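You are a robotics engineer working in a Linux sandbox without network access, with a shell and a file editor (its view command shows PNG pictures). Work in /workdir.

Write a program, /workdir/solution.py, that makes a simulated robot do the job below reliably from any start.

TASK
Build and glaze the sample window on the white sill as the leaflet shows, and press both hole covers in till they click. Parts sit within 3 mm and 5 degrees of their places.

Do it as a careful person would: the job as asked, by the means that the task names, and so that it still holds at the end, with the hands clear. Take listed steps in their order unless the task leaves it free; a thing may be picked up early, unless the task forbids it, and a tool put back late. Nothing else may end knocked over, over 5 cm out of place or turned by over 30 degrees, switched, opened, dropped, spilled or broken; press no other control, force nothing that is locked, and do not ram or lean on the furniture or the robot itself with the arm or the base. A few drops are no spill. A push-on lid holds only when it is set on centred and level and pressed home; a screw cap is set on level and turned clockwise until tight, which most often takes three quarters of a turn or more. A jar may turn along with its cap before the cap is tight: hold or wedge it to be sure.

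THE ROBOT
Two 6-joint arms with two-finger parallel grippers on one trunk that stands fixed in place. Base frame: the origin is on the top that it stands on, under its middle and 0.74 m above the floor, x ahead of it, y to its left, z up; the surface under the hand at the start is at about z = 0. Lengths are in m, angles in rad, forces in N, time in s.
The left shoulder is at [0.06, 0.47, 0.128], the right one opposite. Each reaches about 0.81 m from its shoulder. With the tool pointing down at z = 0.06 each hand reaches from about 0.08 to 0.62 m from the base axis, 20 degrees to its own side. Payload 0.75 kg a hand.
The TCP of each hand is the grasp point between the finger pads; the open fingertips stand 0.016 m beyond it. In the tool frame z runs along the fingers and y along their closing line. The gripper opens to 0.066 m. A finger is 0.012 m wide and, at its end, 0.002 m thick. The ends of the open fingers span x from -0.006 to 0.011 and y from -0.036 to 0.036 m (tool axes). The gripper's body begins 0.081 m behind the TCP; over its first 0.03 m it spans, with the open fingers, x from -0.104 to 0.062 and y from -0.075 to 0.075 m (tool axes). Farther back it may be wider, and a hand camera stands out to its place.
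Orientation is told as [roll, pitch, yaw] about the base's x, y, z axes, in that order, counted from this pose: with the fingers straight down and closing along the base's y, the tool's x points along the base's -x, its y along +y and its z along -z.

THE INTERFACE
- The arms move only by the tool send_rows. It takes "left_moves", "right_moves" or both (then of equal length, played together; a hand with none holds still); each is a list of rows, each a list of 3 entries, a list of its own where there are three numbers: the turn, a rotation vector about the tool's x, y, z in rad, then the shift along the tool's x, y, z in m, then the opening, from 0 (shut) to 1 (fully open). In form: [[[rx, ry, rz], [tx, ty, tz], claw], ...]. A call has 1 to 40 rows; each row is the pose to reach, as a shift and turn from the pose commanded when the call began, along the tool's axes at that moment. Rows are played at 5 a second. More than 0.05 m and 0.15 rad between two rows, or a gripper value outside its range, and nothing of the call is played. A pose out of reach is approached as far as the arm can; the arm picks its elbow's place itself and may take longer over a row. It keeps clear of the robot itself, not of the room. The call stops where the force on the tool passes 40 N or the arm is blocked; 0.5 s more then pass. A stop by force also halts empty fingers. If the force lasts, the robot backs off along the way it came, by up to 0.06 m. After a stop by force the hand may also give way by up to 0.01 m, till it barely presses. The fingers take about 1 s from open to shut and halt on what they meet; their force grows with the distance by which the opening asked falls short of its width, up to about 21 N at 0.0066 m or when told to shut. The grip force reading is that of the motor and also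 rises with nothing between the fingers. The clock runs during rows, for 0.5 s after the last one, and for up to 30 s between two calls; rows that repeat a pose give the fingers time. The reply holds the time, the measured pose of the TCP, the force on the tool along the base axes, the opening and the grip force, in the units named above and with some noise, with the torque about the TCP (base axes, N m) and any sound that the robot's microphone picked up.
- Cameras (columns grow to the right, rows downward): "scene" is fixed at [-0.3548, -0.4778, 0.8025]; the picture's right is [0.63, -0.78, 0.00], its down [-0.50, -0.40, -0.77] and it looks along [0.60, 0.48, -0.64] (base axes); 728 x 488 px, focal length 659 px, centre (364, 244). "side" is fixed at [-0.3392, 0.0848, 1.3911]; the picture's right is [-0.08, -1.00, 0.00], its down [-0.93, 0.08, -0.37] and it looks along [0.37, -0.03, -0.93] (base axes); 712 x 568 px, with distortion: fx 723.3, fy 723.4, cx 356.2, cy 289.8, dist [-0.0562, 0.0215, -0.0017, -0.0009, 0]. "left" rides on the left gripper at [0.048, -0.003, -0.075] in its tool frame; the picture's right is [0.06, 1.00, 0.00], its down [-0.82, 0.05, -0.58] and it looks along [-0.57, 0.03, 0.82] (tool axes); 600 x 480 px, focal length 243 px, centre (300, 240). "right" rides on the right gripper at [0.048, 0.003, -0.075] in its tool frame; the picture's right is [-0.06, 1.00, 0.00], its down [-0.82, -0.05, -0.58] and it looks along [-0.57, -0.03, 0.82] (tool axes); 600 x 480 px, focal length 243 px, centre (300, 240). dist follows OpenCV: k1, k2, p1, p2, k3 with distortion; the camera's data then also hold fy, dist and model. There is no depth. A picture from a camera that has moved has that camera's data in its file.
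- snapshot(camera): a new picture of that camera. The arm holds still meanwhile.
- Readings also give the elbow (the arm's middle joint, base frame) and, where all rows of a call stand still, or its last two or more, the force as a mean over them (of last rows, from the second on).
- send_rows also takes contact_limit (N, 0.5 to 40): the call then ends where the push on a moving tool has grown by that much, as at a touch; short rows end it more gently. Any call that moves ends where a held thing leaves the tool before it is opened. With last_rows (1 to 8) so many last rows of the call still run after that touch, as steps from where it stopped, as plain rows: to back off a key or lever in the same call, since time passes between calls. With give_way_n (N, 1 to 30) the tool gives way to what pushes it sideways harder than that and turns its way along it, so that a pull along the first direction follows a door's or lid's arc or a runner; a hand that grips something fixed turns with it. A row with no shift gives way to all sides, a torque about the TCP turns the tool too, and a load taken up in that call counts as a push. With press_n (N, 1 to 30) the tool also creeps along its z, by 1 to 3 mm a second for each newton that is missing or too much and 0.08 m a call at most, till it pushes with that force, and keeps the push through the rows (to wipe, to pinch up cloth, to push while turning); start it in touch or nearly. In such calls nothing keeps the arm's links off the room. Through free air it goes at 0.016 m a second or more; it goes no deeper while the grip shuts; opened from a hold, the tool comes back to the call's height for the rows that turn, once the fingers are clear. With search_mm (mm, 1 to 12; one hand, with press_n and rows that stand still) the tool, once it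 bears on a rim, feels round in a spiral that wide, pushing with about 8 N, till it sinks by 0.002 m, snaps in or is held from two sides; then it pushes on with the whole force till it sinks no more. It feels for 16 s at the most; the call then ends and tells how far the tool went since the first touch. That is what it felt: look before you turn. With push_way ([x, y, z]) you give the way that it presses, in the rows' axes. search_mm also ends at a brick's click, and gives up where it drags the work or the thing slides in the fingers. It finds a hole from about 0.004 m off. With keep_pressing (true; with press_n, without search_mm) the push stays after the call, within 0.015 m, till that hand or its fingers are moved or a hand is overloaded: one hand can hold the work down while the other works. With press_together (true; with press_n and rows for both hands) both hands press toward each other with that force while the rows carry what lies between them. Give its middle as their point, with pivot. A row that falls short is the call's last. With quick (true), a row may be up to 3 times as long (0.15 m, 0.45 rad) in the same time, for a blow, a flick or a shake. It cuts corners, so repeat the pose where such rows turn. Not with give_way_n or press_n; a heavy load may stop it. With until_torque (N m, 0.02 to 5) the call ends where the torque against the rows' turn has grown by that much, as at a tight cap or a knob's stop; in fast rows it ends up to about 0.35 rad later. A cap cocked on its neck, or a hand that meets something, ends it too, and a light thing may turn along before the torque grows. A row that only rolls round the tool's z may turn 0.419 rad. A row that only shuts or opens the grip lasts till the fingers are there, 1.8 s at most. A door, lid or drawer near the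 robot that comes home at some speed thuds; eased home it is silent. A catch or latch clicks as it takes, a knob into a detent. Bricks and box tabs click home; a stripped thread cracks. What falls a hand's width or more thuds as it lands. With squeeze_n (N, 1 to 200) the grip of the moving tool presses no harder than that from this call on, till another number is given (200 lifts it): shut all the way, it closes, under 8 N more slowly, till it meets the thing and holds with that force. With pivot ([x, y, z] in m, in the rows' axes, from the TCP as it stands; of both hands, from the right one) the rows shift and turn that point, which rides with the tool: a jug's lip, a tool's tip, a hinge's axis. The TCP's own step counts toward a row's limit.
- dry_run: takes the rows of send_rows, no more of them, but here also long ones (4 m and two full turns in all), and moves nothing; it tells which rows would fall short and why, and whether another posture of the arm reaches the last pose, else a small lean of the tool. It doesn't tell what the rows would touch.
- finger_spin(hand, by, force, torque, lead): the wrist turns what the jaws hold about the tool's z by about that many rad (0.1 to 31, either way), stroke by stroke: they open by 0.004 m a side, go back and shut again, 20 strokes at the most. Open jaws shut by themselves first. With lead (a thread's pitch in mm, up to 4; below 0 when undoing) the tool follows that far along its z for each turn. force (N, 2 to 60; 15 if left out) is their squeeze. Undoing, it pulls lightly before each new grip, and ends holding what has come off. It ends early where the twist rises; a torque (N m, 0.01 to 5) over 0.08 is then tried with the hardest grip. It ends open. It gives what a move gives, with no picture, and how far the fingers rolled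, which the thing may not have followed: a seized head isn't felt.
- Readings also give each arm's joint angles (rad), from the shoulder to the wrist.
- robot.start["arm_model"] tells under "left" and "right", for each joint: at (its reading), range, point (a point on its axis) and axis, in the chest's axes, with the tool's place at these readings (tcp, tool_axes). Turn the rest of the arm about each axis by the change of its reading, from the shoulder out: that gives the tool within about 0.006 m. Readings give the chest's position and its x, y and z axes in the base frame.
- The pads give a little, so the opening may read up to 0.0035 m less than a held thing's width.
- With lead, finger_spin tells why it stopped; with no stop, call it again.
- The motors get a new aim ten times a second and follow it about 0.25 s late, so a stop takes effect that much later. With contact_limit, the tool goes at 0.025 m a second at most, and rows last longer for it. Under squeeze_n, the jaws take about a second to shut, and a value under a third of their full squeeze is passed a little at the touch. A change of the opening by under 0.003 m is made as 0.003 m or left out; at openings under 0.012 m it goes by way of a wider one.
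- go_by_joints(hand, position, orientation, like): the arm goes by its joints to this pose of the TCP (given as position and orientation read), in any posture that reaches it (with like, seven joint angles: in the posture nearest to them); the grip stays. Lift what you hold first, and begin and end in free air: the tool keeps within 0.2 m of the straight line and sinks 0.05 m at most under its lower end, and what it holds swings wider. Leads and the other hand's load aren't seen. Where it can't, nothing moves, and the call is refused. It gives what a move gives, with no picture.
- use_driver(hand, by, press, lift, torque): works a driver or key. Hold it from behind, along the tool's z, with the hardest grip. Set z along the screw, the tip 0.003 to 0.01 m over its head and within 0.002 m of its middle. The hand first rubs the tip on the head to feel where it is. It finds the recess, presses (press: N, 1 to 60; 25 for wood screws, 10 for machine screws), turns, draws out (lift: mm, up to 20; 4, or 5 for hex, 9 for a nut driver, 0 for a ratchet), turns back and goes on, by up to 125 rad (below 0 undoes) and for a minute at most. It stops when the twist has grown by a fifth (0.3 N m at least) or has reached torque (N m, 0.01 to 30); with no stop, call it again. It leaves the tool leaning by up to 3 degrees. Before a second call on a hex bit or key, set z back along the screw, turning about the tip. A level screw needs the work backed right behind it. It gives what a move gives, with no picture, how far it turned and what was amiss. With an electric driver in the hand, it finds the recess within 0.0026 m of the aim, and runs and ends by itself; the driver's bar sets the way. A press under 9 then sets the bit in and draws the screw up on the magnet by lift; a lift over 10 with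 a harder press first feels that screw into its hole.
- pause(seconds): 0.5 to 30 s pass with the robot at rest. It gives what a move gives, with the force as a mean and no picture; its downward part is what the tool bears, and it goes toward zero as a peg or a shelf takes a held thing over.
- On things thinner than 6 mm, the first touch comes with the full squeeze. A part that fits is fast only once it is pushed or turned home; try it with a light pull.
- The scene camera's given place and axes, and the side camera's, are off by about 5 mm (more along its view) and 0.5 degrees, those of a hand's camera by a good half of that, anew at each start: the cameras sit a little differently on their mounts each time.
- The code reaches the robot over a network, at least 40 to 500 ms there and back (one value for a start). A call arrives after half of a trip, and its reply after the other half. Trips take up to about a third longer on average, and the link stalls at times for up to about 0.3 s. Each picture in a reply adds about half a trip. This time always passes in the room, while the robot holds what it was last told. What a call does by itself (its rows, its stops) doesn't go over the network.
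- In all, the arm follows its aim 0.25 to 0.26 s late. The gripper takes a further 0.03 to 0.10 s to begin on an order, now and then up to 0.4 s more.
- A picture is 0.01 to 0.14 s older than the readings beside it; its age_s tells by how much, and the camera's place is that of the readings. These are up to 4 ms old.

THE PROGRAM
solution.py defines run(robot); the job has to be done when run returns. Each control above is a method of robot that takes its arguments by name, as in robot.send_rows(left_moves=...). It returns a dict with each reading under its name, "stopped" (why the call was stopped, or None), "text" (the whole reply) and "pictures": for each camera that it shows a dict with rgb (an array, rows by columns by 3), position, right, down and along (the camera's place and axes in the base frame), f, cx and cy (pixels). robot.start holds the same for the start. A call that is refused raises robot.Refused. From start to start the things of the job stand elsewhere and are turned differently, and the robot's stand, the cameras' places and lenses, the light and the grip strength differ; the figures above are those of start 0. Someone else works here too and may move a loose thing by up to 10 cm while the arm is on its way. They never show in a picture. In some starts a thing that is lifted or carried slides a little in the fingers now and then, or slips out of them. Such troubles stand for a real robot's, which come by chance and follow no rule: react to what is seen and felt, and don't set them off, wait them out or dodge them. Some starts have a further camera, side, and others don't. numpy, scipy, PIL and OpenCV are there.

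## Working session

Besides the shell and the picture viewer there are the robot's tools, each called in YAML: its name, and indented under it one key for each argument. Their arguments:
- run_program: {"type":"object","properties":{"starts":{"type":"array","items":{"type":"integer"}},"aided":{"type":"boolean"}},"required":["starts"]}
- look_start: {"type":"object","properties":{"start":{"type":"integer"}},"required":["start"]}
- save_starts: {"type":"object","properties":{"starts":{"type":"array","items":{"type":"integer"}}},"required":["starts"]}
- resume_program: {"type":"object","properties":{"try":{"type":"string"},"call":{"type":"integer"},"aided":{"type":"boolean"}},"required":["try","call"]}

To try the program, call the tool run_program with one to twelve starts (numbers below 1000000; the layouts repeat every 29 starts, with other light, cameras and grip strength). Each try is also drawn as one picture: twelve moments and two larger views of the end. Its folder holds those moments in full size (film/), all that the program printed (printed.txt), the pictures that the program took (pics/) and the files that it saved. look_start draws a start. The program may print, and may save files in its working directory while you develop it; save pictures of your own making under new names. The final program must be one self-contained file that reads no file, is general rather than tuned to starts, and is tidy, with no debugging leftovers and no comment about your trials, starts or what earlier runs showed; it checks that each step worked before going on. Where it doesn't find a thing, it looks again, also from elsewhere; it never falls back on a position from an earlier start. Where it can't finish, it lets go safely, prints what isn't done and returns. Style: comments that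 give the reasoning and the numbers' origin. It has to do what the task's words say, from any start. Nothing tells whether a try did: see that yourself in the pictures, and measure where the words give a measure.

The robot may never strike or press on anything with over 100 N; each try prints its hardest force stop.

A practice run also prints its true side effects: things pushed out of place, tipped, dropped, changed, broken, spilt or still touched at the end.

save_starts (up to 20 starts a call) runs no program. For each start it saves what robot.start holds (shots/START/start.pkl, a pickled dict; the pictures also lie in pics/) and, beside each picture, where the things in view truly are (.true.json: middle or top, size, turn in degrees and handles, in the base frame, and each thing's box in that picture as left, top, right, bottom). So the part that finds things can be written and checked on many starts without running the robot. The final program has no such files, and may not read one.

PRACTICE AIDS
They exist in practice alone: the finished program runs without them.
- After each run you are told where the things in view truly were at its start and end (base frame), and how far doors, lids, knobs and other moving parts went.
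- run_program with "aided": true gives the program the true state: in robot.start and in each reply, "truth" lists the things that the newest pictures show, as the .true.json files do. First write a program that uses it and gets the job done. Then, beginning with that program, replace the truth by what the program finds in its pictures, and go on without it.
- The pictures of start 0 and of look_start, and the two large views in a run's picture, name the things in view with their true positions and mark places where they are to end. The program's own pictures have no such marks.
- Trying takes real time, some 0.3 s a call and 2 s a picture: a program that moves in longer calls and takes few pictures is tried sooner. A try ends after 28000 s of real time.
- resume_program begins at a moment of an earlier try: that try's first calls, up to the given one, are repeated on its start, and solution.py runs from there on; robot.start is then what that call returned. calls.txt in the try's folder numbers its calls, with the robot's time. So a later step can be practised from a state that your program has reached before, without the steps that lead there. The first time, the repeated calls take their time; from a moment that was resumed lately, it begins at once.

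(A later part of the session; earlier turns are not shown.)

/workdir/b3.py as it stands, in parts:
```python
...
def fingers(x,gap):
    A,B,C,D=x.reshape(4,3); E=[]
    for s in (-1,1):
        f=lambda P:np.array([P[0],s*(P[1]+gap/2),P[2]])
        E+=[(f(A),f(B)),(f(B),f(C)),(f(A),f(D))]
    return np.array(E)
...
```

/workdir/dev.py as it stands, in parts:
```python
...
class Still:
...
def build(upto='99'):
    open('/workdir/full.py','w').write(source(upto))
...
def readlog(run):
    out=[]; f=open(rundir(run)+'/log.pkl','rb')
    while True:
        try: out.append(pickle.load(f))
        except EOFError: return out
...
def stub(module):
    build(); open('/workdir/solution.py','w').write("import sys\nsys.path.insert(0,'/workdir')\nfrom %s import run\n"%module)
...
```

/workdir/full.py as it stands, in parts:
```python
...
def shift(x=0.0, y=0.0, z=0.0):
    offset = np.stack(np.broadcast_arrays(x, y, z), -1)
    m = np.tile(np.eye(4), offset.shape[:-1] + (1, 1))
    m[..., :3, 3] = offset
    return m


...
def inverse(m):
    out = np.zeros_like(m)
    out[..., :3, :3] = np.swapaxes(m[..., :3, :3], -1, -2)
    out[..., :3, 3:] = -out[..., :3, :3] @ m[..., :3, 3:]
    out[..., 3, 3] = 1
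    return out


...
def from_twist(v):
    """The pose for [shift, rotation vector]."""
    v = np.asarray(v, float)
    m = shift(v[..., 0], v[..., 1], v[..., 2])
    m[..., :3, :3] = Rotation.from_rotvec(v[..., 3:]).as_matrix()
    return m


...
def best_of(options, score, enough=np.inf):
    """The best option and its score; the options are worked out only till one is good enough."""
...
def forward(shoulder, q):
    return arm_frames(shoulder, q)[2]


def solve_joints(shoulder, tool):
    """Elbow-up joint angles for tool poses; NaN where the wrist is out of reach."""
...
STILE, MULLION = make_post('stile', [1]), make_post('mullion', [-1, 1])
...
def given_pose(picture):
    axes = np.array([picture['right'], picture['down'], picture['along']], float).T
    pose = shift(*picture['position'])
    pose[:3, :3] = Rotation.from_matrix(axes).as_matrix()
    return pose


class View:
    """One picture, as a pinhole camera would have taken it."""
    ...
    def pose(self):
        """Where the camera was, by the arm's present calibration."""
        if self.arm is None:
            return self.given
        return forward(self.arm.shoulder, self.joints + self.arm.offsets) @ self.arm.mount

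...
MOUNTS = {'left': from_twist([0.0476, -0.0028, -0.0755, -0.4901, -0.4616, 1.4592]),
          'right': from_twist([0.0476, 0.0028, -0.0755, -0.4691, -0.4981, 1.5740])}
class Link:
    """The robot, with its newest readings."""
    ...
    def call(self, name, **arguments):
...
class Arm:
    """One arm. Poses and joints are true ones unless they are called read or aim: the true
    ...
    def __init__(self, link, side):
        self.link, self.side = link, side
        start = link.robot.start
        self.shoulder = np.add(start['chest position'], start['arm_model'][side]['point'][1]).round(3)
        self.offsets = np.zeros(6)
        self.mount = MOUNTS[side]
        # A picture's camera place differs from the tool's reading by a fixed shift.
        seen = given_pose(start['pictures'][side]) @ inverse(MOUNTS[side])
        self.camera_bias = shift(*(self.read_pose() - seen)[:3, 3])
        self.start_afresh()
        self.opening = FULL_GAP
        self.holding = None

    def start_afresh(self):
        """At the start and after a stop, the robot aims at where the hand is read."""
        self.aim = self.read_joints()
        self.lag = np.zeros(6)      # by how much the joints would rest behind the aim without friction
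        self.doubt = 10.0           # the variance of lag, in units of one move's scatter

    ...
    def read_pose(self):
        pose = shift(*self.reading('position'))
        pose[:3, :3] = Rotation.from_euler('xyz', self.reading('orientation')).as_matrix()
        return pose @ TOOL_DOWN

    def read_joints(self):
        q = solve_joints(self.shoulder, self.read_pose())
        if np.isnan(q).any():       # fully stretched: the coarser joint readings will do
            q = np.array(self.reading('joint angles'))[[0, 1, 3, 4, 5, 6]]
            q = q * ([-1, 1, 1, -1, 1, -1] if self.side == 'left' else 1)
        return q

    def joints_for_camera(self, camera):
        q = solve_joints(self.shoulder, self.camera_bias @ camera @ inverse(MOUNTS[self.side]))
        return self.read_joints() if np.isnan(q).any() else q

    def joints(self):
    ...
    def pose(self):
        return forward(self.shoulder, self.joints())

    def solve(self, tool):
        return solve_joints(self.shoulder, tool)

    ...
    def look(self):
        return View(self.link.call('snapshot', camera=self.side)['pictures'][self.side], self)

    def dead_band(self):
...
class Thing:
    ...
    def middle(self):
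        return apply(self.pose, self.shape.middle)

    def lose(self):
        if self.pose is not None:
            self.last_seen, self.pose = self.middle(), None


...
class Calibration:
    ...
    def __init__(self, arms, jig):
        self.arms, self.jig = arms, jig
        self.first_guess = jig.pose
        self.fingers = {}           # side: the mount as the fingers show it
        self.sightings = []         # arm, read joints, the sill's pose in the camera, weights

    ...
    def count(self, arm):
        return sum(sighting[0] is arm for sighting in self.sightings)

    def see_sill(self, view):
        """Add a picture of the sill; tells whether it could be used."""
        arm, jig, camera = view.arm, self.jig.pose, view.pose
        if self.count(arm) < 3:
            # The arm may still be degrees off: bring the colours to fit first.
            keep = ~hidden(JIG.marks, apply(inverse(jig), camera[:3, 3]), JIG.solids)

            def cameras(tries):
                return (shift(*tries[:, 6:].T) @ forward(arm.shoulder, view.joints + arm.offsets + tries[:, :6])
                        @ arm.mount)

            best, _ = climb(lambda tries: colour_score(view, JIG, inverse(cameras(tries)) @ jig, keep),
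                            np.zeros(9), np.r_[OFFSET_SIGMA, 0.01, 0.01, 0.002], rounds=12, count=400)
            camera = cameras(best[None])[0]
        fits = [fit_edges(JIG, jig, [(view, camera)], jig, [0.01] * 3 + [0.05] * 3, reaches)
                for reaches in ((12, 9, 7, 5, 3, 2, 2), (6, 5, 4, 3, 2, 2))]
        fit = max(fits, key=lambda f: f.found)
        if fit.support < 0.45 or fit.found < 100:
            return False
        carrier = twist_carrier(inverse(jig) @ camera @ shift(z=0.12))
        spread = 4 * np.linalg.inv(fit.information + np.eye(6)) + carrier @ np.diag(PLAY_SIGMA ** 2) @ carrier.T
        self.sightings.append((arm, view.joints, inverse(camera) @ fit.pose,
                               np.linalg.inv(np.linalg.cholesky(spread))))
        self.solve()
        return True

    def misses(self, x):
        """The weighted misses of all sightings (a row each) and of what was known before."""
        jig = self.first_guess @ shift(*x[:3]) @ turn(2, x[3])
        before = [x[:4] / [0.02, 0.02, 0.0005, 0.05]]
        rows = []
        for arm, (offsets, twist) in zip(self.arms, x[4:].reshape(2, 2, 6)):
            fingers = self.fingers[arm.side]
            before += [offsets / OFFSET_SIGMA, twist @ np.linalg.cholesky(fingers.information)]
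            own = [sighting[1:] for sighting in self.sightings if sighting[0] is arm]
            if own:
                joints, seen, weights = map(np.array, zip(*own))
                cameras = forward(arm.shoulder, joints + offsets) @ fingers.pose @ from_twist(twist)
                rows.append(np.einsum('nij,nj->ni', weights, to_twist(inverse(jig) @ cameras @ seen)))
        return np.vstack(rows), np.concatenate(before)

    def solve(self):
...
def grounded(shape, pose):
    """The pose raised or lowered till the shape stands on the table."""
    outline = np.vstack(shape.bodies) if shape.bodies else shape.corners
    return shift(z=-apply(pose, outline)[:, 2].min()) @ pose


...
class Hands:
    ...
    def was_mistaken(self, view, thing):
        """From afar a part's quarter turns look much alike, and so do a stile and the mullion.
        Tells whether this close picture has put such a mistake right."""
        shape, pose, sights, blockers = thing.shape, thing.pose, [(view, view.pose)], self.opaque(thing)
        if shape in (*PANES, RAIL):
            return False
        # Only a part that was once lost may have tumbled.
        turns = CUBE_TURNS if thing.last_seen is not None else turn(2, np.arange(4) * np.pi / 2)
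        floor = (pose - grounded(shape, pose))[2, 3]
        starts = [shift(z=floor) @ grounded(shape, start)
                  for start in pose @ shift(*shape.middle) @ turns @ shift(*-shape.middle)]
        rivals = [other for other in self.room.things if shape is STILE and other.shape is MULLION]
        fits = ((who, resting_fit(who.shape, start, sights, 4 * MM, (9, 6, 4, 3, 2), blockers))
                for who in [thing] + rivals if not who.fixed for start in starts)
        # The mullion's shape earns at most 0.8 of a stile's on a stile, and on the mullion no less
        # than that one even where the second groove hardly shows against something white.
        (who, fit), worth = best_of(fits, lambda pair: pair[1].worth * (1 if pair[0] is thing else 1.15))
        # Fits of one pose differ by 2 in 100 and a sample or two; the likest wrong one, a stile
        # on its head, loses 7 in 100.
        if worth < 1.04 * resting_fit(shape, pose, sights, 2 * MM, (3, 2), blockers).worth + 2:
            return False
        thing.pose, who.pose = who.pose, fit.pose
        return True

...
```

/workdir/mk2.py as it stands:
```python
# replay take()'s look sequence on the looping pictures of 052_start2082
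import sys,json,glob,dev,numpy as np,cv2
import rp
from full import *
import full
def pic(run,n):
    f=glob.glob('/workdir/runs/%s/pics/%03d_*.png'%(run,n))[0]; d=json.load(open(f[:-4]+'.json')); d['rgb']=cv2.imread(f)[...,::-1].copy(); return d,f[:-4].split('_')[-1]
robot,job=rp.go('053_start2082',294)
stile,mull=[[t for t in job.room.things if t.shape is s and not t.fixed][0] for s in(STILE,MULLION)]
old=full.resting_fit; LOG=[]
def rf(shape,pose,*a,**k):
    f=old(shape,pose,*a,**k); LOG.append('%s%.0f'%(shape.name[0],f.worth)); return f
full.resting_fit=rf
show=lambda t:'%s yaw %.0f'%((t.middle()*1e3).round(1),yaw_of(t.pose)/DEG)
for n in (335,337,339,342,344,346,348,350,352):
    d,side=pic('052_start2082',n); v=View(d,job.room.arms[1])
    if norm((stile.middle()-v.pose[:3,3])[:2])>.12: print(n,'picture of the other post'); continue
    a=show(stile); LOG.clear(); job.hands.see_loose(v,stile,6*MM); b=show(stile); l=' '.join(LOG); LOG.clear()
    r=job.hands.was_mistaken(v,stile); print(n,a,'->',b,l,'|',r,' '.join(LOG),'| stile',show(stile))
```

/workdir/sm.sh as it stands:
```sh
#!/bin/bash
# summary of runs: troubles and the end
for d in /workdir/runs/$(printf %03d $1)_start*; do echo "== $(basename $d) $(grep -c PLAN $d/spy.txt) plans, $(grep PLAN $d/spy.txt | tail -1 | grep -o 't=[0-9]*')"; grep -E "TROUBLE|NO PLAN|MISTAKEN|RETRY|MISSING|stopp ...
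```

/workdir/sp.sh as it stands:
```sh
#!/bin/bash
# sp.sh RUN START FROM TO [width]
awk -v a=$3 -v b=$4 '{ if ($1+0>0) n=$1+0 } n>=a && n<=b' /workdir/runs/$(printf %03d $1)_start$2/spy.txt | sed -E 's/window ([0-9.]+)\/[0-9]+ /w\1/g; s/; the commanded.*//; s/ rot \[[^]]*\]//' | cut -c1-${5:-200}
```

```bash
cd /workdir && python - <<'EOF'
def rep(f,a,b):
    s=open(f).read(); assert s.count(a)==1,(f,a,s.count(a)); open(f,'w').write(s.replace(a,b))
A='src/40_arm.py'
rep(A,'''        # A picture's camera place differs from the tool's reading by a fixed shift.
        seen = given_pose(start['pictures'][side]) @ inverse(MOUNTS[side])
        self.camera_bias = shift(*(self.read_pose() - seen)[:3, 3])
        self.start_afresh()
''','''        self.camera_sums = np.eye(7) / 25       # the biases are about five times a reading's scatter
        self.tie_camera(start['pictures'][side])
        self.start_afresh()
''')
rep(A,'''    def joints_for_camera(self, camera):
        q = solve_joints(self.shoulder, self.camera_bias @ camera @ inverse(MOUNTS[self.side]))
        return self.read_joints() if np.isnan(q).any() else q
''','''    def tie_camera(self, picture):
        """A picture's camera place is a newer reading than the last move's, but is biased by two
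        fixed shifts, one in the base's axes and one in the tool's. Least squares over all
        pictures so far tell them apart."""
        tool = self.read_pose()
        rows = np.c_[np.eye(3), tool[:3, :3], (tool - given_pose(picture) @ inverse(MOUNTS[self.side]))[:3, 3]]
        self.camera_sums = sums = self.camera_sums + rows.T @ rows
        self.camera_biases = np.linalg.solve(sums[:6, :6], sums[:6, 6]).reshape(2, 3)

    def joints_for_camera(self, camera):
        in_base, in_tool = shift(*self.camera_biases.T)
        q = solve_joints(self.shoulder, in_base @ camera @ inverse(MOUNTS[self.side]) @ in_tool)
        return np.where(np.isnan(q).any(-1, keepdims=True), self.read_joints(), q)
''')
rep(A,'''        return View(self.link.call('snapshot', camera=self.side)['pictures'][self.side], self)
''','''        picture = self.link.call('snapshot', camera=self.side)['pictures'][self.side]
        self.tie_camera(picture)
        return View(picture, self)
''')
C='src/60_calib.py'
rep(C,"# arm, read joints, the sill's pose in the camera, weights","# arm, its camera's given pose, the sill's pose in the camera, weights")
rep(C,"self.sightings.append((arm, view.joints, inverse","self.sightings.append((arm, view.given, inverse")
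rep(C,'''                joints, seen, weights = map(np.array, zip(*own))
                cameras = forward(arm.shoulder, joints + offsets) @ fingers.pose @ from_twist(twist)
''','''                given, seen, weights = map(np.array, zip(*own))
                tools = forward(arm.shoulder, arm.joints_for_camera(given) + offsets)
                cameras = tools @ fingers.pose @ from_twist(twist)
''')
H='src/90_hands.py'
rep(H,'''        floor = (pose - grounded(shape, pose))[2, 3]
        starts = [shift(z=floor) @ grounded(shape, start)
                  for start in pose @ shift(*shape.middle) @ turns @ shift(*-shape.middle)]
''','''        # A wrong fit of a stile settles on its outline or on its bore, whose middles lie 4 mm apart.
        pivots = [shape.middle, shape.middle * Z] if shape is STILE else [shape.middle]
        floor = (pose - grounded(shape, pose))[2, 3]
        starts = [shift(z=floor) @ grounded(shape, start)
                  for pivot in pivots for start in pose @ shift(*pivot) @ turns @ shift(*-pivot)]
''')
rep(H,'''        # than that one even where the second groove hardly shows against something white.
        (who, fit), worth = best_of(fits, lambda pair: pair[1].worth * (1 if pair[0] is thing else 1.15))
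''','''        # than that one even where the second groove hardly shows against something white. A post
        # takes the mullion's name only from one that looked less like it.
        (who, fit), worth = best_of(fits, lambda pair: pair[1].worth * (
            1 if pair[0] is thing else 1.15 * (pair[1].merit > pair[0].clearness)))
''')
rep(H,'''        thing.pose, who.pose = who.pose, fit.pose
''','''        thing.pose, who.pose, who.clearness = who.pose, fit.pose, fit.merit
''')
rep('src/50_room.py',"self.last_seen, self.pose = self.middle(), None","self.last_seen, self.pose, self.clearness = self.middle(), None, 0.0")
EOF
python -c "import dev; dev.build()"
cat > cb.py <<'EOF'
import sys,dev,numpy as np,glob
import full
from full import *
np.set_printoptions(precision=1,suppress=True,linewidth=200)
def check(d,verbose=False):
    L=dev.readlog(d); start=dict(L[0][2])
    if not start.get('pictures') or 'arm_model' not in start or len(start['pictures'])<2: return
    robot=dev.Still(start); link=Link(robot); arms={s:Arm(link,s) for s in('left','right')}; out={s:[] for s in arms}; hist={s:[] for s in arms}
    for n,(nm,k,r) in enumerate(L[1:],1):
        if 'left_position' in r: link.readings=r
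        if nm=='snapshot' and k['camera'] in arms:
            a=arms[k['camera']]; p=r['pictures'][k['camera']]; a.tie_camera(p)
            e=(forward(a.shoulder,a.joints_for_camera(given_pose(p)))-a.pose())[:3,3]*1e3; out[a.side].append(e); hist[a.side].append(a.camera_biases.ravel()*1e3)
    print(d[-13:],' | '.join('%s at6 %s end %s sd %s max %.1f'%(s[0],hist[s][5],hist[s][-1],np.std(out[s],0),np.abs(out[s]).max()) for s in arms if len(out[s])>6))
for d in sorted(glob.glob('/workdir/runs/05[03]*/log.pkl')): check(d[:-8])
EOF
python cb.py
sed -i 's/^robot,job=rp.go(.053_start2082.,294)/&\nfor a in job.room.arms: a.camera_biases=np.array([a.camera_bias[:3,3],np.zeros(3)]); a.read_joints=lambda:np.zeros(6)/' mk2.py; python mk2.py
```

```text
/050_start145 l at6 [-0.4  0.5  0.3 -0.  -0.1 -0.3] end [-0.4  0.4  0.9  0.   0.1  0.1] sd [0.2 0.2 0.3] max 1.7 | r at6 [-0.7  0.5 -1.6  0.1  0.  -0.5] end [-0.7  0.6 -1.6  0.  -0.  -0.6] sd [0.2 0.2 0.3] max 1.1
/050_start146 l at6 [ 0.   0.3  0.2 -1.   0.  -1.2] end [ 0.   0.4  0.5 -1.1  0.1 -1.1] sd [0.2 0.2 0.4] max 1.6 | r at6 [ 0.1  0.6 -1.2  0.1 -0.  -0.2] end [ 0.   0.7 -1.1  0.  -0.1 -0.3] sd [0.2 0.2 0.4] max 1.8
/050_start147 l at6 [-0.2 -0.3  0.1  0.  -0.  -0.6] end [-0.4 -0.3  0.6  0.   0.1 -0.2] sd [0.2 0.2 0.3] max 1.2 | r at6 [-0.7 -0.6 -1.1 -0.  -0.  -0.1] end [-0.6 -0.6 -1.1 -0.  -0.  -0.2] sd [0.2 0.2 0.3] max 1.6
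/050_start148 l at6 [ 0.4  0.1  0.4  0.   0.1 -0.3] end [ 0.3  0.1  0.5  0.   0.1 -0.3] sd [0.2 0.2 0.2] max 0.7 | r at6 [ 0.7  0.4 -1.   0.  -0.1  0.1] end [ 0.7  0.4 -1.4  0.  -0.1 -0.3] sd [0.1 0.2 0.2] max 0.8
/050_start149 l at6 [ 0.4 -0.4  0.4 -0.  -0.1 -0.5] end [ 0.3 -0.4  0.5  0.  -0.  -0.3] sd [0.2 0.2 0.3] max 1.1 | r at6 [ 0.9 -0.7 -1.8  0.  -0.1 -0.5] end [ 0.7 -0.7 -1.5 -0.  -0.1 -0.4] sd [0.2 0.2 0.3] max 1.0
/050_start150 l at6 [ 0.4 -0.2  0.3  0.1  0.1 -0.4] end [ 0.3 -0.2  0.5 -0.   0.1 -0.2] sd [0.2 0.2 0.4] max 3.0 | r at6 [ 0.7 -0.3 -1.3  0.  -0.1 -0.4] end [ 0.7 -0.3 -1.2  0.  -0.  -0.3] sd [0.2 0.2 0.4] max 1.2
053_start2082 l at6 [ 0.2 -0.3  0.5 -0.1  0.1 -0.2] end [ 0.2 -0.3  0.5  0.   0.1 -0.3] sd [0.2 0.2 0.4] max 1.5 | r at6 [ 0.5 -0.6 -1.1  0.  -0.   0.1] end [ 0.7 -0.5 -1.2  0.1 -0.1 -0.2] sd [0.3 0.2 0.4] max 1.3
053_start2087 l at6 [ 0.1  0.3  1.1 -2.   0.1 -1. ] end [ 0.3  0.3  0.7 -1.9  0.2 -1.4] sd [0.2 0.2 0.4] max 1.8 | r at6 [ 0.3  0.5 -1.   0.   0.1 -0.1] end [ 0.4  0.6 -1.2  0.1 -0.  -0.4] sd [0.2 0.2 0.3] max 1.1
335 [ 322.8 -525.7   52.9] yaw -1 -> [ 328.8 -525.5   53.4] yaw 0 s15 s16 s15 s-3 s-5 | True s16 s-1 s-2 s-4 s16 s-6 s79 s-1 m53 m-2 m-5 m-6 m53 m-6 m53 m-6 s16 | stile [ 319.9 -525.9   53.6] yaw -180
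337 picture of the other post
339 [ 319.9 -525.9   53.6] yaw -180 -> [ 320.4 -525.4   54.2] yaw -180 s86 | False s86 s-4 s15 s-5 s86 s1 s16 s-6 m58 m-7 m-2 m-7 m58 m-8 m57 m-7 s86 | stile [ 320.4 -525.4   54.2] yaw -180
342 picture of the other post
344 [ 320.4 -525.4   54.2] yaw -180 -> [ 320.5 -525.8   54.1] yaw 180 s89 | False s89 s-5 s15 s-4 s89 s-6 s16 s-6 m58 m-7 m-4 m-8 m58 m-7 m58 m-7 s89 | stile [ 320.5 -525.8   54.1] yaw 180
346 picture of the other post
348 [ 320.5 -525.8   54.1] yaw 180 -> [ 320.4 -525.7   54.3] yaw 180 s89 | False s89 s-5 s16 s3 s89 s-1 s20 s0 m60 m-8 m-2 m-6 m60 m-7 m60 m-7 s89 | stile [ 320.4 -525.7   54.3] yaw 180
350 picture of the other post
352 [ 320.4 -525.7   54.3] yaw 180 -> [ 320.4 -525.5   54.3] yaw 180 s83 | False s83 s-2 s16 s-1 s83 s-1 s20 s-5 m57 m-8 m-4 m-6 m57 m-7 m57 m-7 s83 | stile [ 320.4 -525.5   54.3] yaw 180
```

```bash
cd /workdir && python -c "import dev; dev.stub('y1')" && cat solution.py && awk 'length>120' full.py | wc -l
```

```text
import sys
sys.path.insert(0,'/workdir')
from y1 import run
0
```

run_program:
  starts: [2087,146,2082]
  aided: true

```text
start 2087: the program ran to its end; ended at 1010 s after 550 calls; force stops 0; side effects: none; picture: runs/054_start2087/film.png
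truly, at the start (base frame, m): frame spigot middle [0.073, 0.125, 0.023], turned 4.0 degrees; white window stile middle [0.403, -0.093, 0.052], turned 170.0 degrees; frame spigot middle [0.227, -0.1, 0.023], turned -28.0 degrees; white window mullion middle [0.401, -0.186, 0.052], turned 50.0 degrees; frame spigot middle [0.258, -0.179, 0.023], turned 114.0 degrees; white window stile middle [0.362, -0.254, 0.052], turned -39.0 degrees; blue setting block middle [0.217, 0.422, 0.009], turned 131.0 degrees; blue setting block middle [0.437, 0.275, 0.009], turned 67.0 degrees; blue setting block middle [0.207, 0.324, 0.009], turned -118.0 degrees; blue setting block middle [0.424, 0.203, 0.009], turned 134.0 degrees; green tinted pane middle [0.321, 0.415, 0.055], turned -90.0 degrees; blue tinted pane middle [0.381, 0.415, 0.055], turned -90.0 degrees; white head rail middle [0.159, 0.038, 0.019], turned -85.0 degrees; black hole cover middle [0.093, -0.234, 0.008], turned -152.0 degrees; black hole cover middle [0.079, -0.352, 0.008], turned -58.0 degrees; leaflet middle [0.567, 0.059, 0.133], turned -91.0 degrees
truly, at the end (base frame, m): frame spigot middle [0.291, 0.248, 0.043], turned 90.0 degrees; white window stile middle [0.292, 0.243, 0.092], turned -90.0 degrees; frame spigot middle [0.291, 0.07, 0.043], turned -90.0 degrees; white window mullion middle [0.291, 0.069, 0.092], turned -90.0 degrees; frame spigot middle [0.291, -0.108, 0.043], turned 90.0 degrees; white window stile middle [0.292, -0.104, 0.092], turned 90.0 degrees; blue setting block middle [0.292, 0.196, 0.044], turned 90.0 degrees; blue setting block middle [0.291, 0.017, 0.044], turned -90.0 degrees; blue setting block middle [0.292, 0.121, 0.044], turned -90.0 degrees; blue setting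 block middle [0.291, -0.056, 0.044], turned 90.0 degrees; green tinted pane middle [0.292, 0.158, 0.092], turned -90.0 degrees; blue tinted pane middle [0.291, -0.02, 0.092], turned -90.0 degrees; white head rail middle [0.292, 0.07, 0.148], turned -90.0 degrees; black hole cover middle [0.292, 0.248, 0.167], turned -12.0 degrees; black hole cover middle [0.292, -0.108, 0.167], turned 32.0 degrees
The window is built and both covers have clicked.

start 146: the program ran to its end; ended at 1050 s after 522 calls; force stops 0; side effects: none; picture: runs/054_start146/film.png
truly, at the start (base frame, m): frame spigot middle [0.484, -0.149, 0.023], turned 140.0 degrees; white window stile middle [0.439, 0.007, 0.052], turned -113.0 degrees; frame spigot middle [0.294, -0.27, 0.023], turned 11.0 degrees; white window mullion middle [0.112, 0.103, 0.052], turned -136.0 degrees; white window stile middle [0.454, -0.276, 0.052], turned -69.0 degrees; blue setting block middle [0.162, 0.283, 0.009], turned -40.0 degrees; blue setting block middle [0.281, 0.158, 0.009], turned 106.0 degrees; blue setting block middle [0.267, 0.105, 0.009], turned 62.0 degrees; blue setting block middle [0.43, -0.063, 0.009], turned -174.0 degrees; green tinted pane middle [0.371, 0.365, 0.055], turned -90.0 degrees; blue tinted pane middle [0.431, 0.365, 0.055], turned -90.0 degrees; white head rail middle [0.213, 0.039, 0.019], turned -91.0 degrees; black hole cover middle [0.274, -0.046, 0.008], turned -149.0 degrees; black hole cover middle [0.474, -0.071, 0.008], turned 98.0 degrees; leaflet middle [0.617, -0.04, 0.133], turned -89.0 degrees
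truly, at the end (base frame, m): frame spigot middle [0.341, 0.198, 0.043], turned -90.0 degrees; white window stile middle [0.342, 0.193, 0.092], turned -90.0 degrees; frame spigot middle [0.341, 0.02, 0.043], turned 90.0 degrees; white window mullion middle [0.342, 0.02, 0.092], turned 90.0 degrees; white window stile middle [0.342, -0.154, 0.092], turned 90.0 degrees; blue setting block middle [0.341, 0.146, 0.044], turned -90.0 degrees; blue setting block middle [0.342, 0.071, 0.044], turned -90.0 degrees; blue setting block middle [0.341, -0.033, 0.044], turned -90.0 degrees; blue setting block middle [0.341, -0.106, 0.044], turned -90.0 degrees; green tinted pane middle [0.342, 0.109, 0.092], turned -90.0 degrees; blue tinted pane middle [0.342, -0.071, 0.092], turned 90.0 degrees; white head rail middle [0.342, 0.02, 0.148], turned 90.0 degrees; black hole cover middle [0.342, 0.198, 0.167], turned -133.0 degrees; black hole cover middle [0.342, -0.158, 0.167], turned 42.0 degrees
setting block 1: the setting block is not where it was
The window is built and both covers have clicked.

start 2082: the program ran to its end; ended at 1111 s after 624 calls; force stops 0; side effects: none; picture: runs/054_start2082/film.png
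truly, at the start (base frame, m): frame spigot middle [0.323, -0.254, 0.023], turned 135.0 degrees; white window stile middle [0.435, -0.19, 0.052], turned -66.0 degrees; frame spigot middle [0.37, -0.308, 0.023], turned 93.0 degrees; white window mullion middle [0.461, -0.253, 0.052], turned 11.0 degrees; frame spigot middle [0.278, -0.094, 0.023], turned -148.0 degrees; white window stile middle [0.326, -0.527, 0.052], turned -180.0 degrees; blue setting block middle [0.487, 0.392, 0.009], turned 91.0 degrees; blue setting block middle [0.466, 0.137, 0.009], turned -31.0 degrees; blue setting block middle [0.084, 0.331, 0.009], turned 2.0 degrees; blue setting block middle [0.407, 0.062, 0.009], turned 135.0 degrees; green tinted pane middle [0.371, 0.365, 0.055], turned -90.0 degrees; blue tinted pane middle [0.431, 0.365, 0.055], turned -90.0 degrees; white head rail middle [0.15, -0.067, 0.019], turned 74.0 degrees; black hole cover middle [0.32, -0.336, 0.008], turned -175.0 degrees; black hole cover middle [0.162, -0.353, 0.008], turned 122.0 degrees; leaflet middle [0.6, 0.067, 0.133], turned -91.0 degrees
truly, at the end (base frame, m): frame spigot middle [0.341, 0.02, 0.043], turned 90.0 degrees; white window stile middle [0.342, 0.193, 0.092], turned -90.0 degrees; frame spigot middle [0.341, -0.158, 0.043], turned 90.0 degrees; white window mullion middle [0.342, 0.019, 0.092], turned -90.0 degrees; frame spigot middle [0.341, 0.198, 0.043], turned -90.0 degrees; white window stile middle [0.341, -0.154, 0.092], turned 90.0 degrees; blue setting block middle [0.342, 0.145, 0.044], turned -90.0 degrees; blue setting block middle [0.341, -0.032, 0.044], turned -90.0 degrees; blue setting block middle [0.341, 0.071, 0.044], turned -90.0 degrees; blue setting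 block middle [0.341, -0.106, 0.044], turned 90.0 degrees; green tinted pane middle [0.342, 0.108, 0.092], turned 90.0 degrees; blue tinted pane middle [0.342, -0.07, 0.092], turned 90.0 degrees; white head rail middle [0.341, 0.019, 0.148], turned 90.0 degrees; black hole cover middle [0.341, 0.197, 0.167], turned -86.0 degrees; black hole cover middle [0.341, -0.159, 0.167], turned 94.0 degrees
setting block 2: the setting block is not where it was
blue pane: the blue pane does not sit right
The window is built and both covers have clicked.
```

```bash
cd /workdir && cp old/solution_052.py solution.py; ./sm.sh 54 170 14; echo; ./sm.sh 53 170 30 | head -40
```

```text
== 054_start146 17 plans, t=694
183 TROUBLE the setting block is not where it was
== 054_start2082 20 plans, t=785
167 TROUBLE the setting block is not where it was
230 RETRY setting block 3 [0.3 -0.3 2.9 -0.1 -0.2 -0.0]
453 TROUBLE the blue pane does not sit right
== 054_start2087 17 plans, t=676
229 RETRY setting block 4 [0.8 -1.4 4.9 -0.5 -0.2 -0.2]

== 053_start2082 20 plans, t=772
297 MISTAKEN stile [8.6 -0.2 0.2 -0.2 1.1 179.9]
416 TROUBLE the blue pane does not sit right
== 053_start2087 23 plans, t=1849
73 RETRY left spigot [0.4 -3.8 22.8 -0.1 -0.9 0.3]
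80 RETRY left spigot [-0.7 -0.7 18.9 0.7 -0.5 -0.0]
87 RETRY left spigot [4.9 -5.3 20.4 -1.1 -1.1 0.1]
94 RETRY left spigot [4.1 -2.1 20.0 -0.3 -0.8 0.1]
101 RETRY left spigot [6.3 -4.3 20.3 -1.2 -1.3 0.4]
131 RETRY middle spigot [1.9 -2.3 21.0 -0.7 -0.1 -0.5]
138 RETRY middle spigot [-0.6 -1.0 18.7 -0.2 -0.1 -0.7]
145 RETRY middle spigot [2.6 -2.2 20.2 -0.5 -0.6 -0.4]
216 RETRY setting block 1 [-0.5 -0.4 2.6 -0.4 -0.6 0.1]
223 RETRY setting block 1 [2.8 -3.9 5.6 -1.1 -0.8 -0.1]
230 RETRY setting block 1 [2.6 -3.5 5.9 -0.8 -0.4 0.1]
237 RETRY setting block 1 [2.3 -5.1 5.5 -1.1 -1.2 -0.1]
244 RETRY setting block 1 [2.9 -1.3 5.4 -0.7 -2.2 -0.0]
275 RETRY setting block 2 [2.9 -1.4 5.2 -0.6 -0.6 -0.1]
304 RETRY setting block 3 [-0.1 -1.3 4.9 -0.6 -1.5 0.1]
311 RETRY setting block 3 [0.0 -2.2 5.6 -0.5 -0.1 0.2]
335 TROUBLE the setting block 4 has shifted too far in the fingers
360 RETRY setting block 4 [1.9 -0.7 5.7 -0.7 -0.9 0.3]
409 RETRY left stile [3.0 -4.2 27.1 1.1 -0.4 0.8]
416 RETRY left stile [3.7 -3.3 27.4 1.0 -0.8 0.4]
618 RETRY left hole cover [4.2 -1.7 6.4 -0.7 -0.6 -0.2]
625 RETRY left hole cover [3.9 -2.6 6.9 -0.9 -0.8 -0.0]
632 RETRY left hole cover [1.9 -1.9 5.8 -0.5 0.0 -0.1]
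639 RETRY left hole cover [5.7 -2.0 6.7 -0.6 0.1 -0.2]
646 RETRY left hole cover [3.6 -2.9 7.0 -0.3 -0.9 0.1]
653 RETRY left hole cover [3.9 -0.6 6.4 -0.7 -0.1 -0.3]
660 RETRY left hole cover [0.8 -1.2 5.0 -0.7 0.2 -0.3]
667 RETRY left hole cover [7.5 -3.0 7.3 -0.5 -0.2 -0.0]
669 TROUBLE the left hole cover does not go in
697 RETRY left hole cover [2.0 -0.7 4.6 -0.6 -0.8 0.5]
```

```bash
cd /workdir && ./sp.sh 54 2082 405 492 190; echo; ./sp.sh 53 2082 395 420 190
```

```text
  405 held w0.78[0.6 0.1 0.6] w0.76[1.8 0.0 0.4] green  0.71/248 [0.1 -0.1 -6.9 0.5 0.3 0.1] slid [0.1 3.1 0.3] AT [-0.1 0.1 13.3 0.1 -0.2 0.1] TRUE [-1  0 13] t0
  406 l dz -15.3 miss [-0.7 -0.8 0.8] Fz 2  
  408 held w0.76[0.5 -0.0 0.9] w0.78[1.8 0.1 0.3] green  0.79/223 [0.1 -0.1 -2.7 -0.1 -0.5 0.2] slid [0.1 -2.7 -0.5] AT [-0.0 -1.1 1.1 -0.8 -0.4 -0.3] TRUE [-1  0  1] t0
  409 l dz -6.1 miss [0.8 -1.3 5.1] Fz 1  
  411 held w0.76[0.6 0.0 0.7] w0.79[1.8 -0.1 0.3] green  0.67/213 [0.0 -0.3 -0.7 0.3 -0.1 0.2] slid [0.0 -0.7 -0.1] AT [0.1 -1.4 0.9 -0.6 0.1 0.1] TRUE [ 0 -1  0] t0
  413 grip 18.4 -> 18.6 moved [0.2 0.3 0.1] 
  414 l dz 45.0 miss [0.1 -0.4 3.1] Fz -5  
  416 seated w0.71[0.9 -0.4 1.0] w0.67[1.6 -0.2 0.5] green  0.77/214 [0.1 -0.0 0.4 -0.1 -0.3 0.2] 
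  truth [0.342, 0.108, 0.092] yaw 90.0 tilt 0 [0.043, 0.141]
416 PLAN blue pane left from [434. 364.  56.] tilt -30/-30 w 6 pad [0.0 0.0 62.0] cost 1.7 direct (0s, t=499)
  417 r to [ 339. -453.  291.]  
  418 l to [434. 337. 124.]  
  419 _loose blue p 0.87/122 [1.0 -0.1 0.2 -0.0 -0.0 0.3] 
  420 l dz -24.0 miss [-0.4 -1.6 -0.4] Fz 5  
  421 l dz -11.7 miss [0.8 0.3 0.2] Fz 4  
  422 l dz -8.9 miss [-0.3 -0.3 -0.5] Fz 4  
  423 _loose blue p 0.93/137 [0.1 0.1 0.9 0.4 -0.0 0.1] 
  425 grip 0.0 -> 5.4 moved [-0.4 0.7 -1.2] 
  426 l dz 35.0 miss [-1.0 0.6 -2.2] Fz -10  
  427 l to [344. -64. 247.]  
  428 r to [206. -99. 207.]  
  430 held w0.89[1.3 -0.5 0.8] w0.80[1.2 -0.5 -0.5] blue p 0.89/208 [-0.6 -0.5 1.0 0.3 0.5 -0.2] slid [-0.0 1.2 0.5] AT [0.5 4.6 131.9 0.9 -0.3 0.3] TRUE [  1   4 131] t1
430 INTRUSION 2.5
  431 l dz -17.7 miss [-0.1 0.5 -3.1] Fz 6  
  433 held w0.89[1.3 -0.4 0.5] w0.80[1.3 -0.5 -0.4] blue p 0.88/206 [0.0 -0.5 -0.0 0.3 0.1 -0.2] slid [0.0 -0.0 0.1] AT [-0.0 0.4 111.6 0.5 0.2 -0.3] TRUE [  1   0 111] t0
  434 l dz 2.6 miss [1.0 1.1 0.8] Fz 3  
  435 l dz -13.8 miss [-0.9 -0.2 -1.3] Fz 1  
  436 l dz 1.3 miss [-1.1 -0.3 -0.8] Fz 3  
  437 l dz -12.0 miss [-0.5 -0.5 0.9] Fz -9  
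  439 held w0.91[1.1 -0.2 -0.6] w0.81[1.2 -0.6 -0.6] blue p 0.71/207 [0.8 -0.6 0.5 0.5 -0.2 -0.1] slid [1.0 0.1 -0.2] AT [-0.5 1.6 89.8 -0.4 0.2 -0.2] TRUE [ 1  1 88] t1
  440 l dz -73.7 miss [0.3 -0.1 0.9] Fz 3  
  442 held w0.69[0.3 0.2 0.7] w0.80[1.2 -0.6 -0.5] blue p 0.69/140 [0.2 -0.6 -0.7 0.3 0.4 -0.3] slid [-0.2 -0.7 0.4] AT [0.6 0.1 16.3 -0.1 0.4 0.3] TRUE [ 2 -1 15] t1
  443 l dz -18.3 miss [0.5 -0.9 3.3] Fz 5  
  445 held w0.67[0.2 -0.6 0.4] w0.80[1.0 -0.4 -0.3] blue p 0.67/113 [-0.0 -0.5 -0.3 0.2 0.1 -0.2] slid [-0.2 -0.3 0.1] AT [1.2 -0.2 1.9 -0.6 -0.3 -0.3] TRUE [ 2 -1  0] t1
  446 l dz -6.9 miss [1.4 -2.2 6.6] Fz 6  
  448 held w0.71[0.2 0.5 0.3] w0.80[0.9 -1.0 -0.3] blue p 0.70/115 [0.0 -0.3 -0.3 0.2 -0.4 -0.2] slid [-0.1 -0.2 -0.4] AT [1.4 -3.4 2.0 -1.2 -0.1 0.0] TRUE [ 2 -2  0] t0
  450 grip 18.4 -> 18.6 moved [0.3 0.1 -0.1] 
  451 l dz 38.3 miss [0.7 -0.1 4.5] Fz -0  
  453 seated w0.62[1.6 -0.1 0.6] w0.73[1.0 -1.2 -0.3] blue p 0.72/128 [0.4 0.0 -0.7 -0.3 0.0 -0.0] 
453 TROUBLE the blue pane does not sit right
453 PLAN blue pane right from [343. -69.  95.] tilt 0/0 w 6 pad [0.0 0.0 62.0] cost 0.0 direct (0s, t=572)
  454 l to [343. 448. 291.]  
  456 r to [344. -71. 162.]  
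  457 _loose blue p 0.70/141 [1.0 2.5 1.3 -0.1 0.0 -0.1] 
  458 r dz -18.7 miss [0.2 -0.4 2.0] Fz 5  
  459 r dz -16.0 miss [0.8 0.1 0.6] Fz 4  
  460 r dz -10.5 miss [-0.1 -0.9 -2.1] Fz 4  
  461 r dz 2.1 miss [-0.8 -0.4 -1.1] Fz -4  
  462 _loose blue p 0.71/208 [-0.1 -0.8 0.2 -0.5 0.0 -0.0] 
  464 grip 0.0 -> 5.4 moved [-0.1 -0.4 0.7] 
  465 r dz 111.3 miss [-0.4 -0.1 -1.2] Fz -11  
  466 r to [341. -73. 264.]  
  467 l to [220. -65. 235.]  
  469 held w0.93[0.6 -0.3 -0.9] w0.74[1.2 -0.8 1.6] blue p 0.84/267 [-3.3 0.1 -10.3 -0.0 0.5 0.3] slid [-3.2 4.6 0.5] AT [-1.4 -1.9 146.1 0.9 -0.3 -0.3] TRUE [  0  -4 145] t1
  470 r dz -31.8 miss [0.8 0.2 3.2] Fz 5  
  472 held w0.89[0.2 0.1 -1.1] w0.74[1.2 -0.9 1.5] blue p 0.79/262 [-0.3 -0.2 -0.2 0.1 -0.0 0.0] slid [-0.3 -0.2 -0.0] AT [0.7 -0.4 117.9 0.2 -0.2 0.3] TRUE [  2  -1 117] t1
  473 r dz -3.7 miss [1.3 -1.2 0.3] Fz 5  
  474 r dz -13.3 miss [-1.8 0.9 0.7] Fz 3  
  475 r dz -0.7 miss [-0.7 0.1 0.1] Fz 5  
  476 r dz -13.0 miss [-1.4 0.7 -0.1] Fz -10  
  478 held w0.81[-0.1 0.0 -1.0] w0.74[1.3 -1.0 1.6] blue p 0.83/285 [0.1 -0.3 -0.5 0.5 -0.2 0.0] slid [0.1 -0.5 -0.2] AT [-1.6 -0.9 88.6 0.2 0.6 0.2] TRUE [ 0 -2 87] t1
  479 r dz -72.6 miss [-0.2 0.0 3.5] Fz -3  
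  481 held w0.77[-0.2 0.9 0.4] w0.73[0.7 -1.2 1.6] blue p 0.66/225 [0.7 -0.2 -0.6 0.4 0.2 0.0] slid [0.7 -0.5 0.2] AT [0.1 0.7 18.6 1.2 -0.5 0.2] TRUE [ 0 -1 18] t1
  482 r dz -20.6 miss [0.2 0.6 2.6] Fz 4  
  484 held w0.76[0.4 1.0 0.5] w0.76[1.2 -1.4 1.4] blue p 0.65/186 [-0.0 -0.1 -0.1 0.4 0.4 -0.2] slid [-0.0 -0.1 0.4] AT [0.1 0.7 0.7 0.8 -0.4 0.1] TRUE [ 1 -1  0] t1
  486 grip 18.4 -> 18.6 moved [-0.2 0.2 -0.1] 
  487 r dz 45.0 miss [-2.0 0.3 2.5] Fz -6  
  489 seated w0.65[0.5 -0.1 0.8] w0.59[0.7 -0.6 1.6] blue p 0.67/196 [0.6 -0.0 0.4 0.1 -0.3 -0.3] 
  truth [0.342, -0.07, 0.092] yaw 90.0 tilt 0 [0.043, 0.141]
489 PLAN head rail left from [152. -65.  19.] tilt 8/8 w 36 pad [0.0 0.0 23.5] cost 0.3 direct (0s, t=637)
  490 r to [ 342. -450.  291.]  
  491 l to [158. -54.  73.]  
  492 _loose head r 0.98/261 [1.2 -1.5 1.3 0.2 -0.0 0.0] 

  396 held w0.88[1.0 -0.4 0.2] w0.79[0.7 0.1 0.1] blue p 0.86/202 [-0.1 -0.3 -0.1 0.0 0.1 -0.1] slid [-0.1 -0.0 0.1] AT [2.4 1.4 111.5 0.4 0.0 -0.0] TRUE [  3   1 110] t1
  397 l dz 2.7 miss [0.9 0.3 0.6] Fz 3  
  398 l dz -13.6 miss [1.0 0.2 2.0] Fz 3  
  399 l dz -2.0 miss [-0.5 -0.4 -0.4] Fz 2  
  400 l dz -12.5 miss [0.3 -0.2 1.2] Fz -8  
  402 held w0.90[1.0 -0.4 -1.3] w0.79[0.6 0.3 0.3] blue p 0.68/200 [0.0 -0.1 -2.3 -0.5 -0.2 -0.2] slid [-0.2 -0.5 0.0] AT [0.9 1.5 91.6 -0.0 -0.5 -0.1] TRUE [ 1  2 88] t0
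  403 l dz -75.6 miss [0.1 -0.4 0.9] Fz 3  
  405 held w0.72[0.4 0.2 0.4] w0.79[0.7 0.2 0.3] blue p 0.70/140 [0.6 -0.7 -0.1 0.5 -0.1 -0.2] slid [0.5 -0.4 -0.1] AT [-1.2 -0.5 15.2 -0.1 1.0 0.5] TRUE [ 1  0 13] t0
  406 l dz -17.2 miss [0.2 -0.5 3.9] Fz 7  
  408 held w0.76[0.5 -1.7 0.8] w0.79[1.2 0.3 -0.1] blue p 0.64/106 [-0.0 -0.4 -0.4 0.2 -0.6 -0.4] slid [-0.2 -0.3 -0.6] AT [1.3 -0.4 2.0 -1.5 -0.6 -0.0] TRUE [2 0 0] t1
  409 l dz -7.0 miss [1.6 -1.8 7.4] Fz 0  
  411 held w0.72[0.2 -0.6 0.3] w0.79[0.3 -0.3 0.7] blue p 0.76/121 [-0.0 -0.4 0.2 0.3 0.7 -0.4] slid [0.1 0.2 0.7] AT [1.1 -1.3 2.7 0.1 0.1 0.3] TRUE [ 2 -2  0] t1
  413 grip 18.4 -> 18.6 moved [-0.0 0.0 -0.0] 
  414 l dz 39.1 miss [-0.9 -0.7 5.3] Fz -0  
  416 seated w0.63[1.4 0.8 1.0] w0.72[0.8 -0.0 0.2] blue p 0.67/140 [0.6 -0.0 -0.3 -0.2 -0.4 -0.2] 
416 TROUBLE the blue pane does not sit right
416 PLAN blue pane right from [343. -69.  96.] tilt 0/0 w 6 pad [0.0 0.0 62.0] cost 0.0 direct (0s, t=568)
  417 l to [342. 450. 290.]  
  419 r to [343. -69. 168.]  
  420 _loose blue p 0.67/122 [0.9 -3.9 1.5 -0.0 0.0 -0.1] 
```

```bash
cd /workdir && python - <<'EOF'
import dev
for run,ns in (('054_start2082',range(446,463)),('053_start2082',range(409,421))):
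    L=dev.readlog('/workdir/runs/'+run)
    for n in ns:
        nm,k,r=L[n]
        if nm=='snapshot':
            print(run,n,k,[(t['centre'],t['yaw'],t['tilt'],t['foot_top_z']) for t in r['truth'] if t['name']=='blue tinted pane'])
EOF
python - <<'EOF'
import cv2,numpy as np
a=[cv2.imread('/workdir/runs/054_start2082/o%03d.jpg'%n) for n in (452,453)]
cv2.imwrite('/workdir/v/a.png',cv2.resize(np.hstack(a),None,fx=.75,fy=.75,interpolation=cv2.INTER_AREA))
EOF
```

```text
054_start2082 447 {'camera': 'left'} [([0.342, -0.071, 0.092], 90.0, 0, [0.043, 0.141])]
054_start2082 448 {'camera': 'right'} [([0.342, -0.071, 0.092], 90.0, 0, [0.043, 0.141])]
054_start2082 452 {'camera': 'left'} [([0.342, -0.071, 0.092], 90.0, 0, [0.043, 0.141])]
054_start2082 453 {'camera': 'right'} [([0.342, -0.071, 0.092], 90.0, 0, [0.043, 0.141])]
054_start2082 457 {'camera': 'right'} [([0.342, -0.071, 0.092], 90.0, 0, [0.043, 0.141])]
054_start2082 462 {'camera': 'right'} [([0.342, -0.071, 0.092], 90.0, 0, [0.043, 0.141])]
053_start2082 410 {'camera': 'left'} [([0.342, -0.071, 0.092], 90.0, 1, [0.043, 0.142])]
053_start2082 411 {'camera': 'right'} [([0.342, -0.071, 0.092], 90.0, 1, [0.043, 0.142])]
053_start2082 415 {'camera': 'left'} [([0.342, -0.07, 0.092], 90.0, 0, [0.043, 0.141])]
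053_start2082 416 {'camera': 'right'} [([0.342, -0.07, 0.092], 90.0, 0, [0.043, 0.141])]
053_start2082 420 {'camera': 'right'} [([0.342, -0.07, 0.092], 90.0, 0, [0.043, 0.141])]
```

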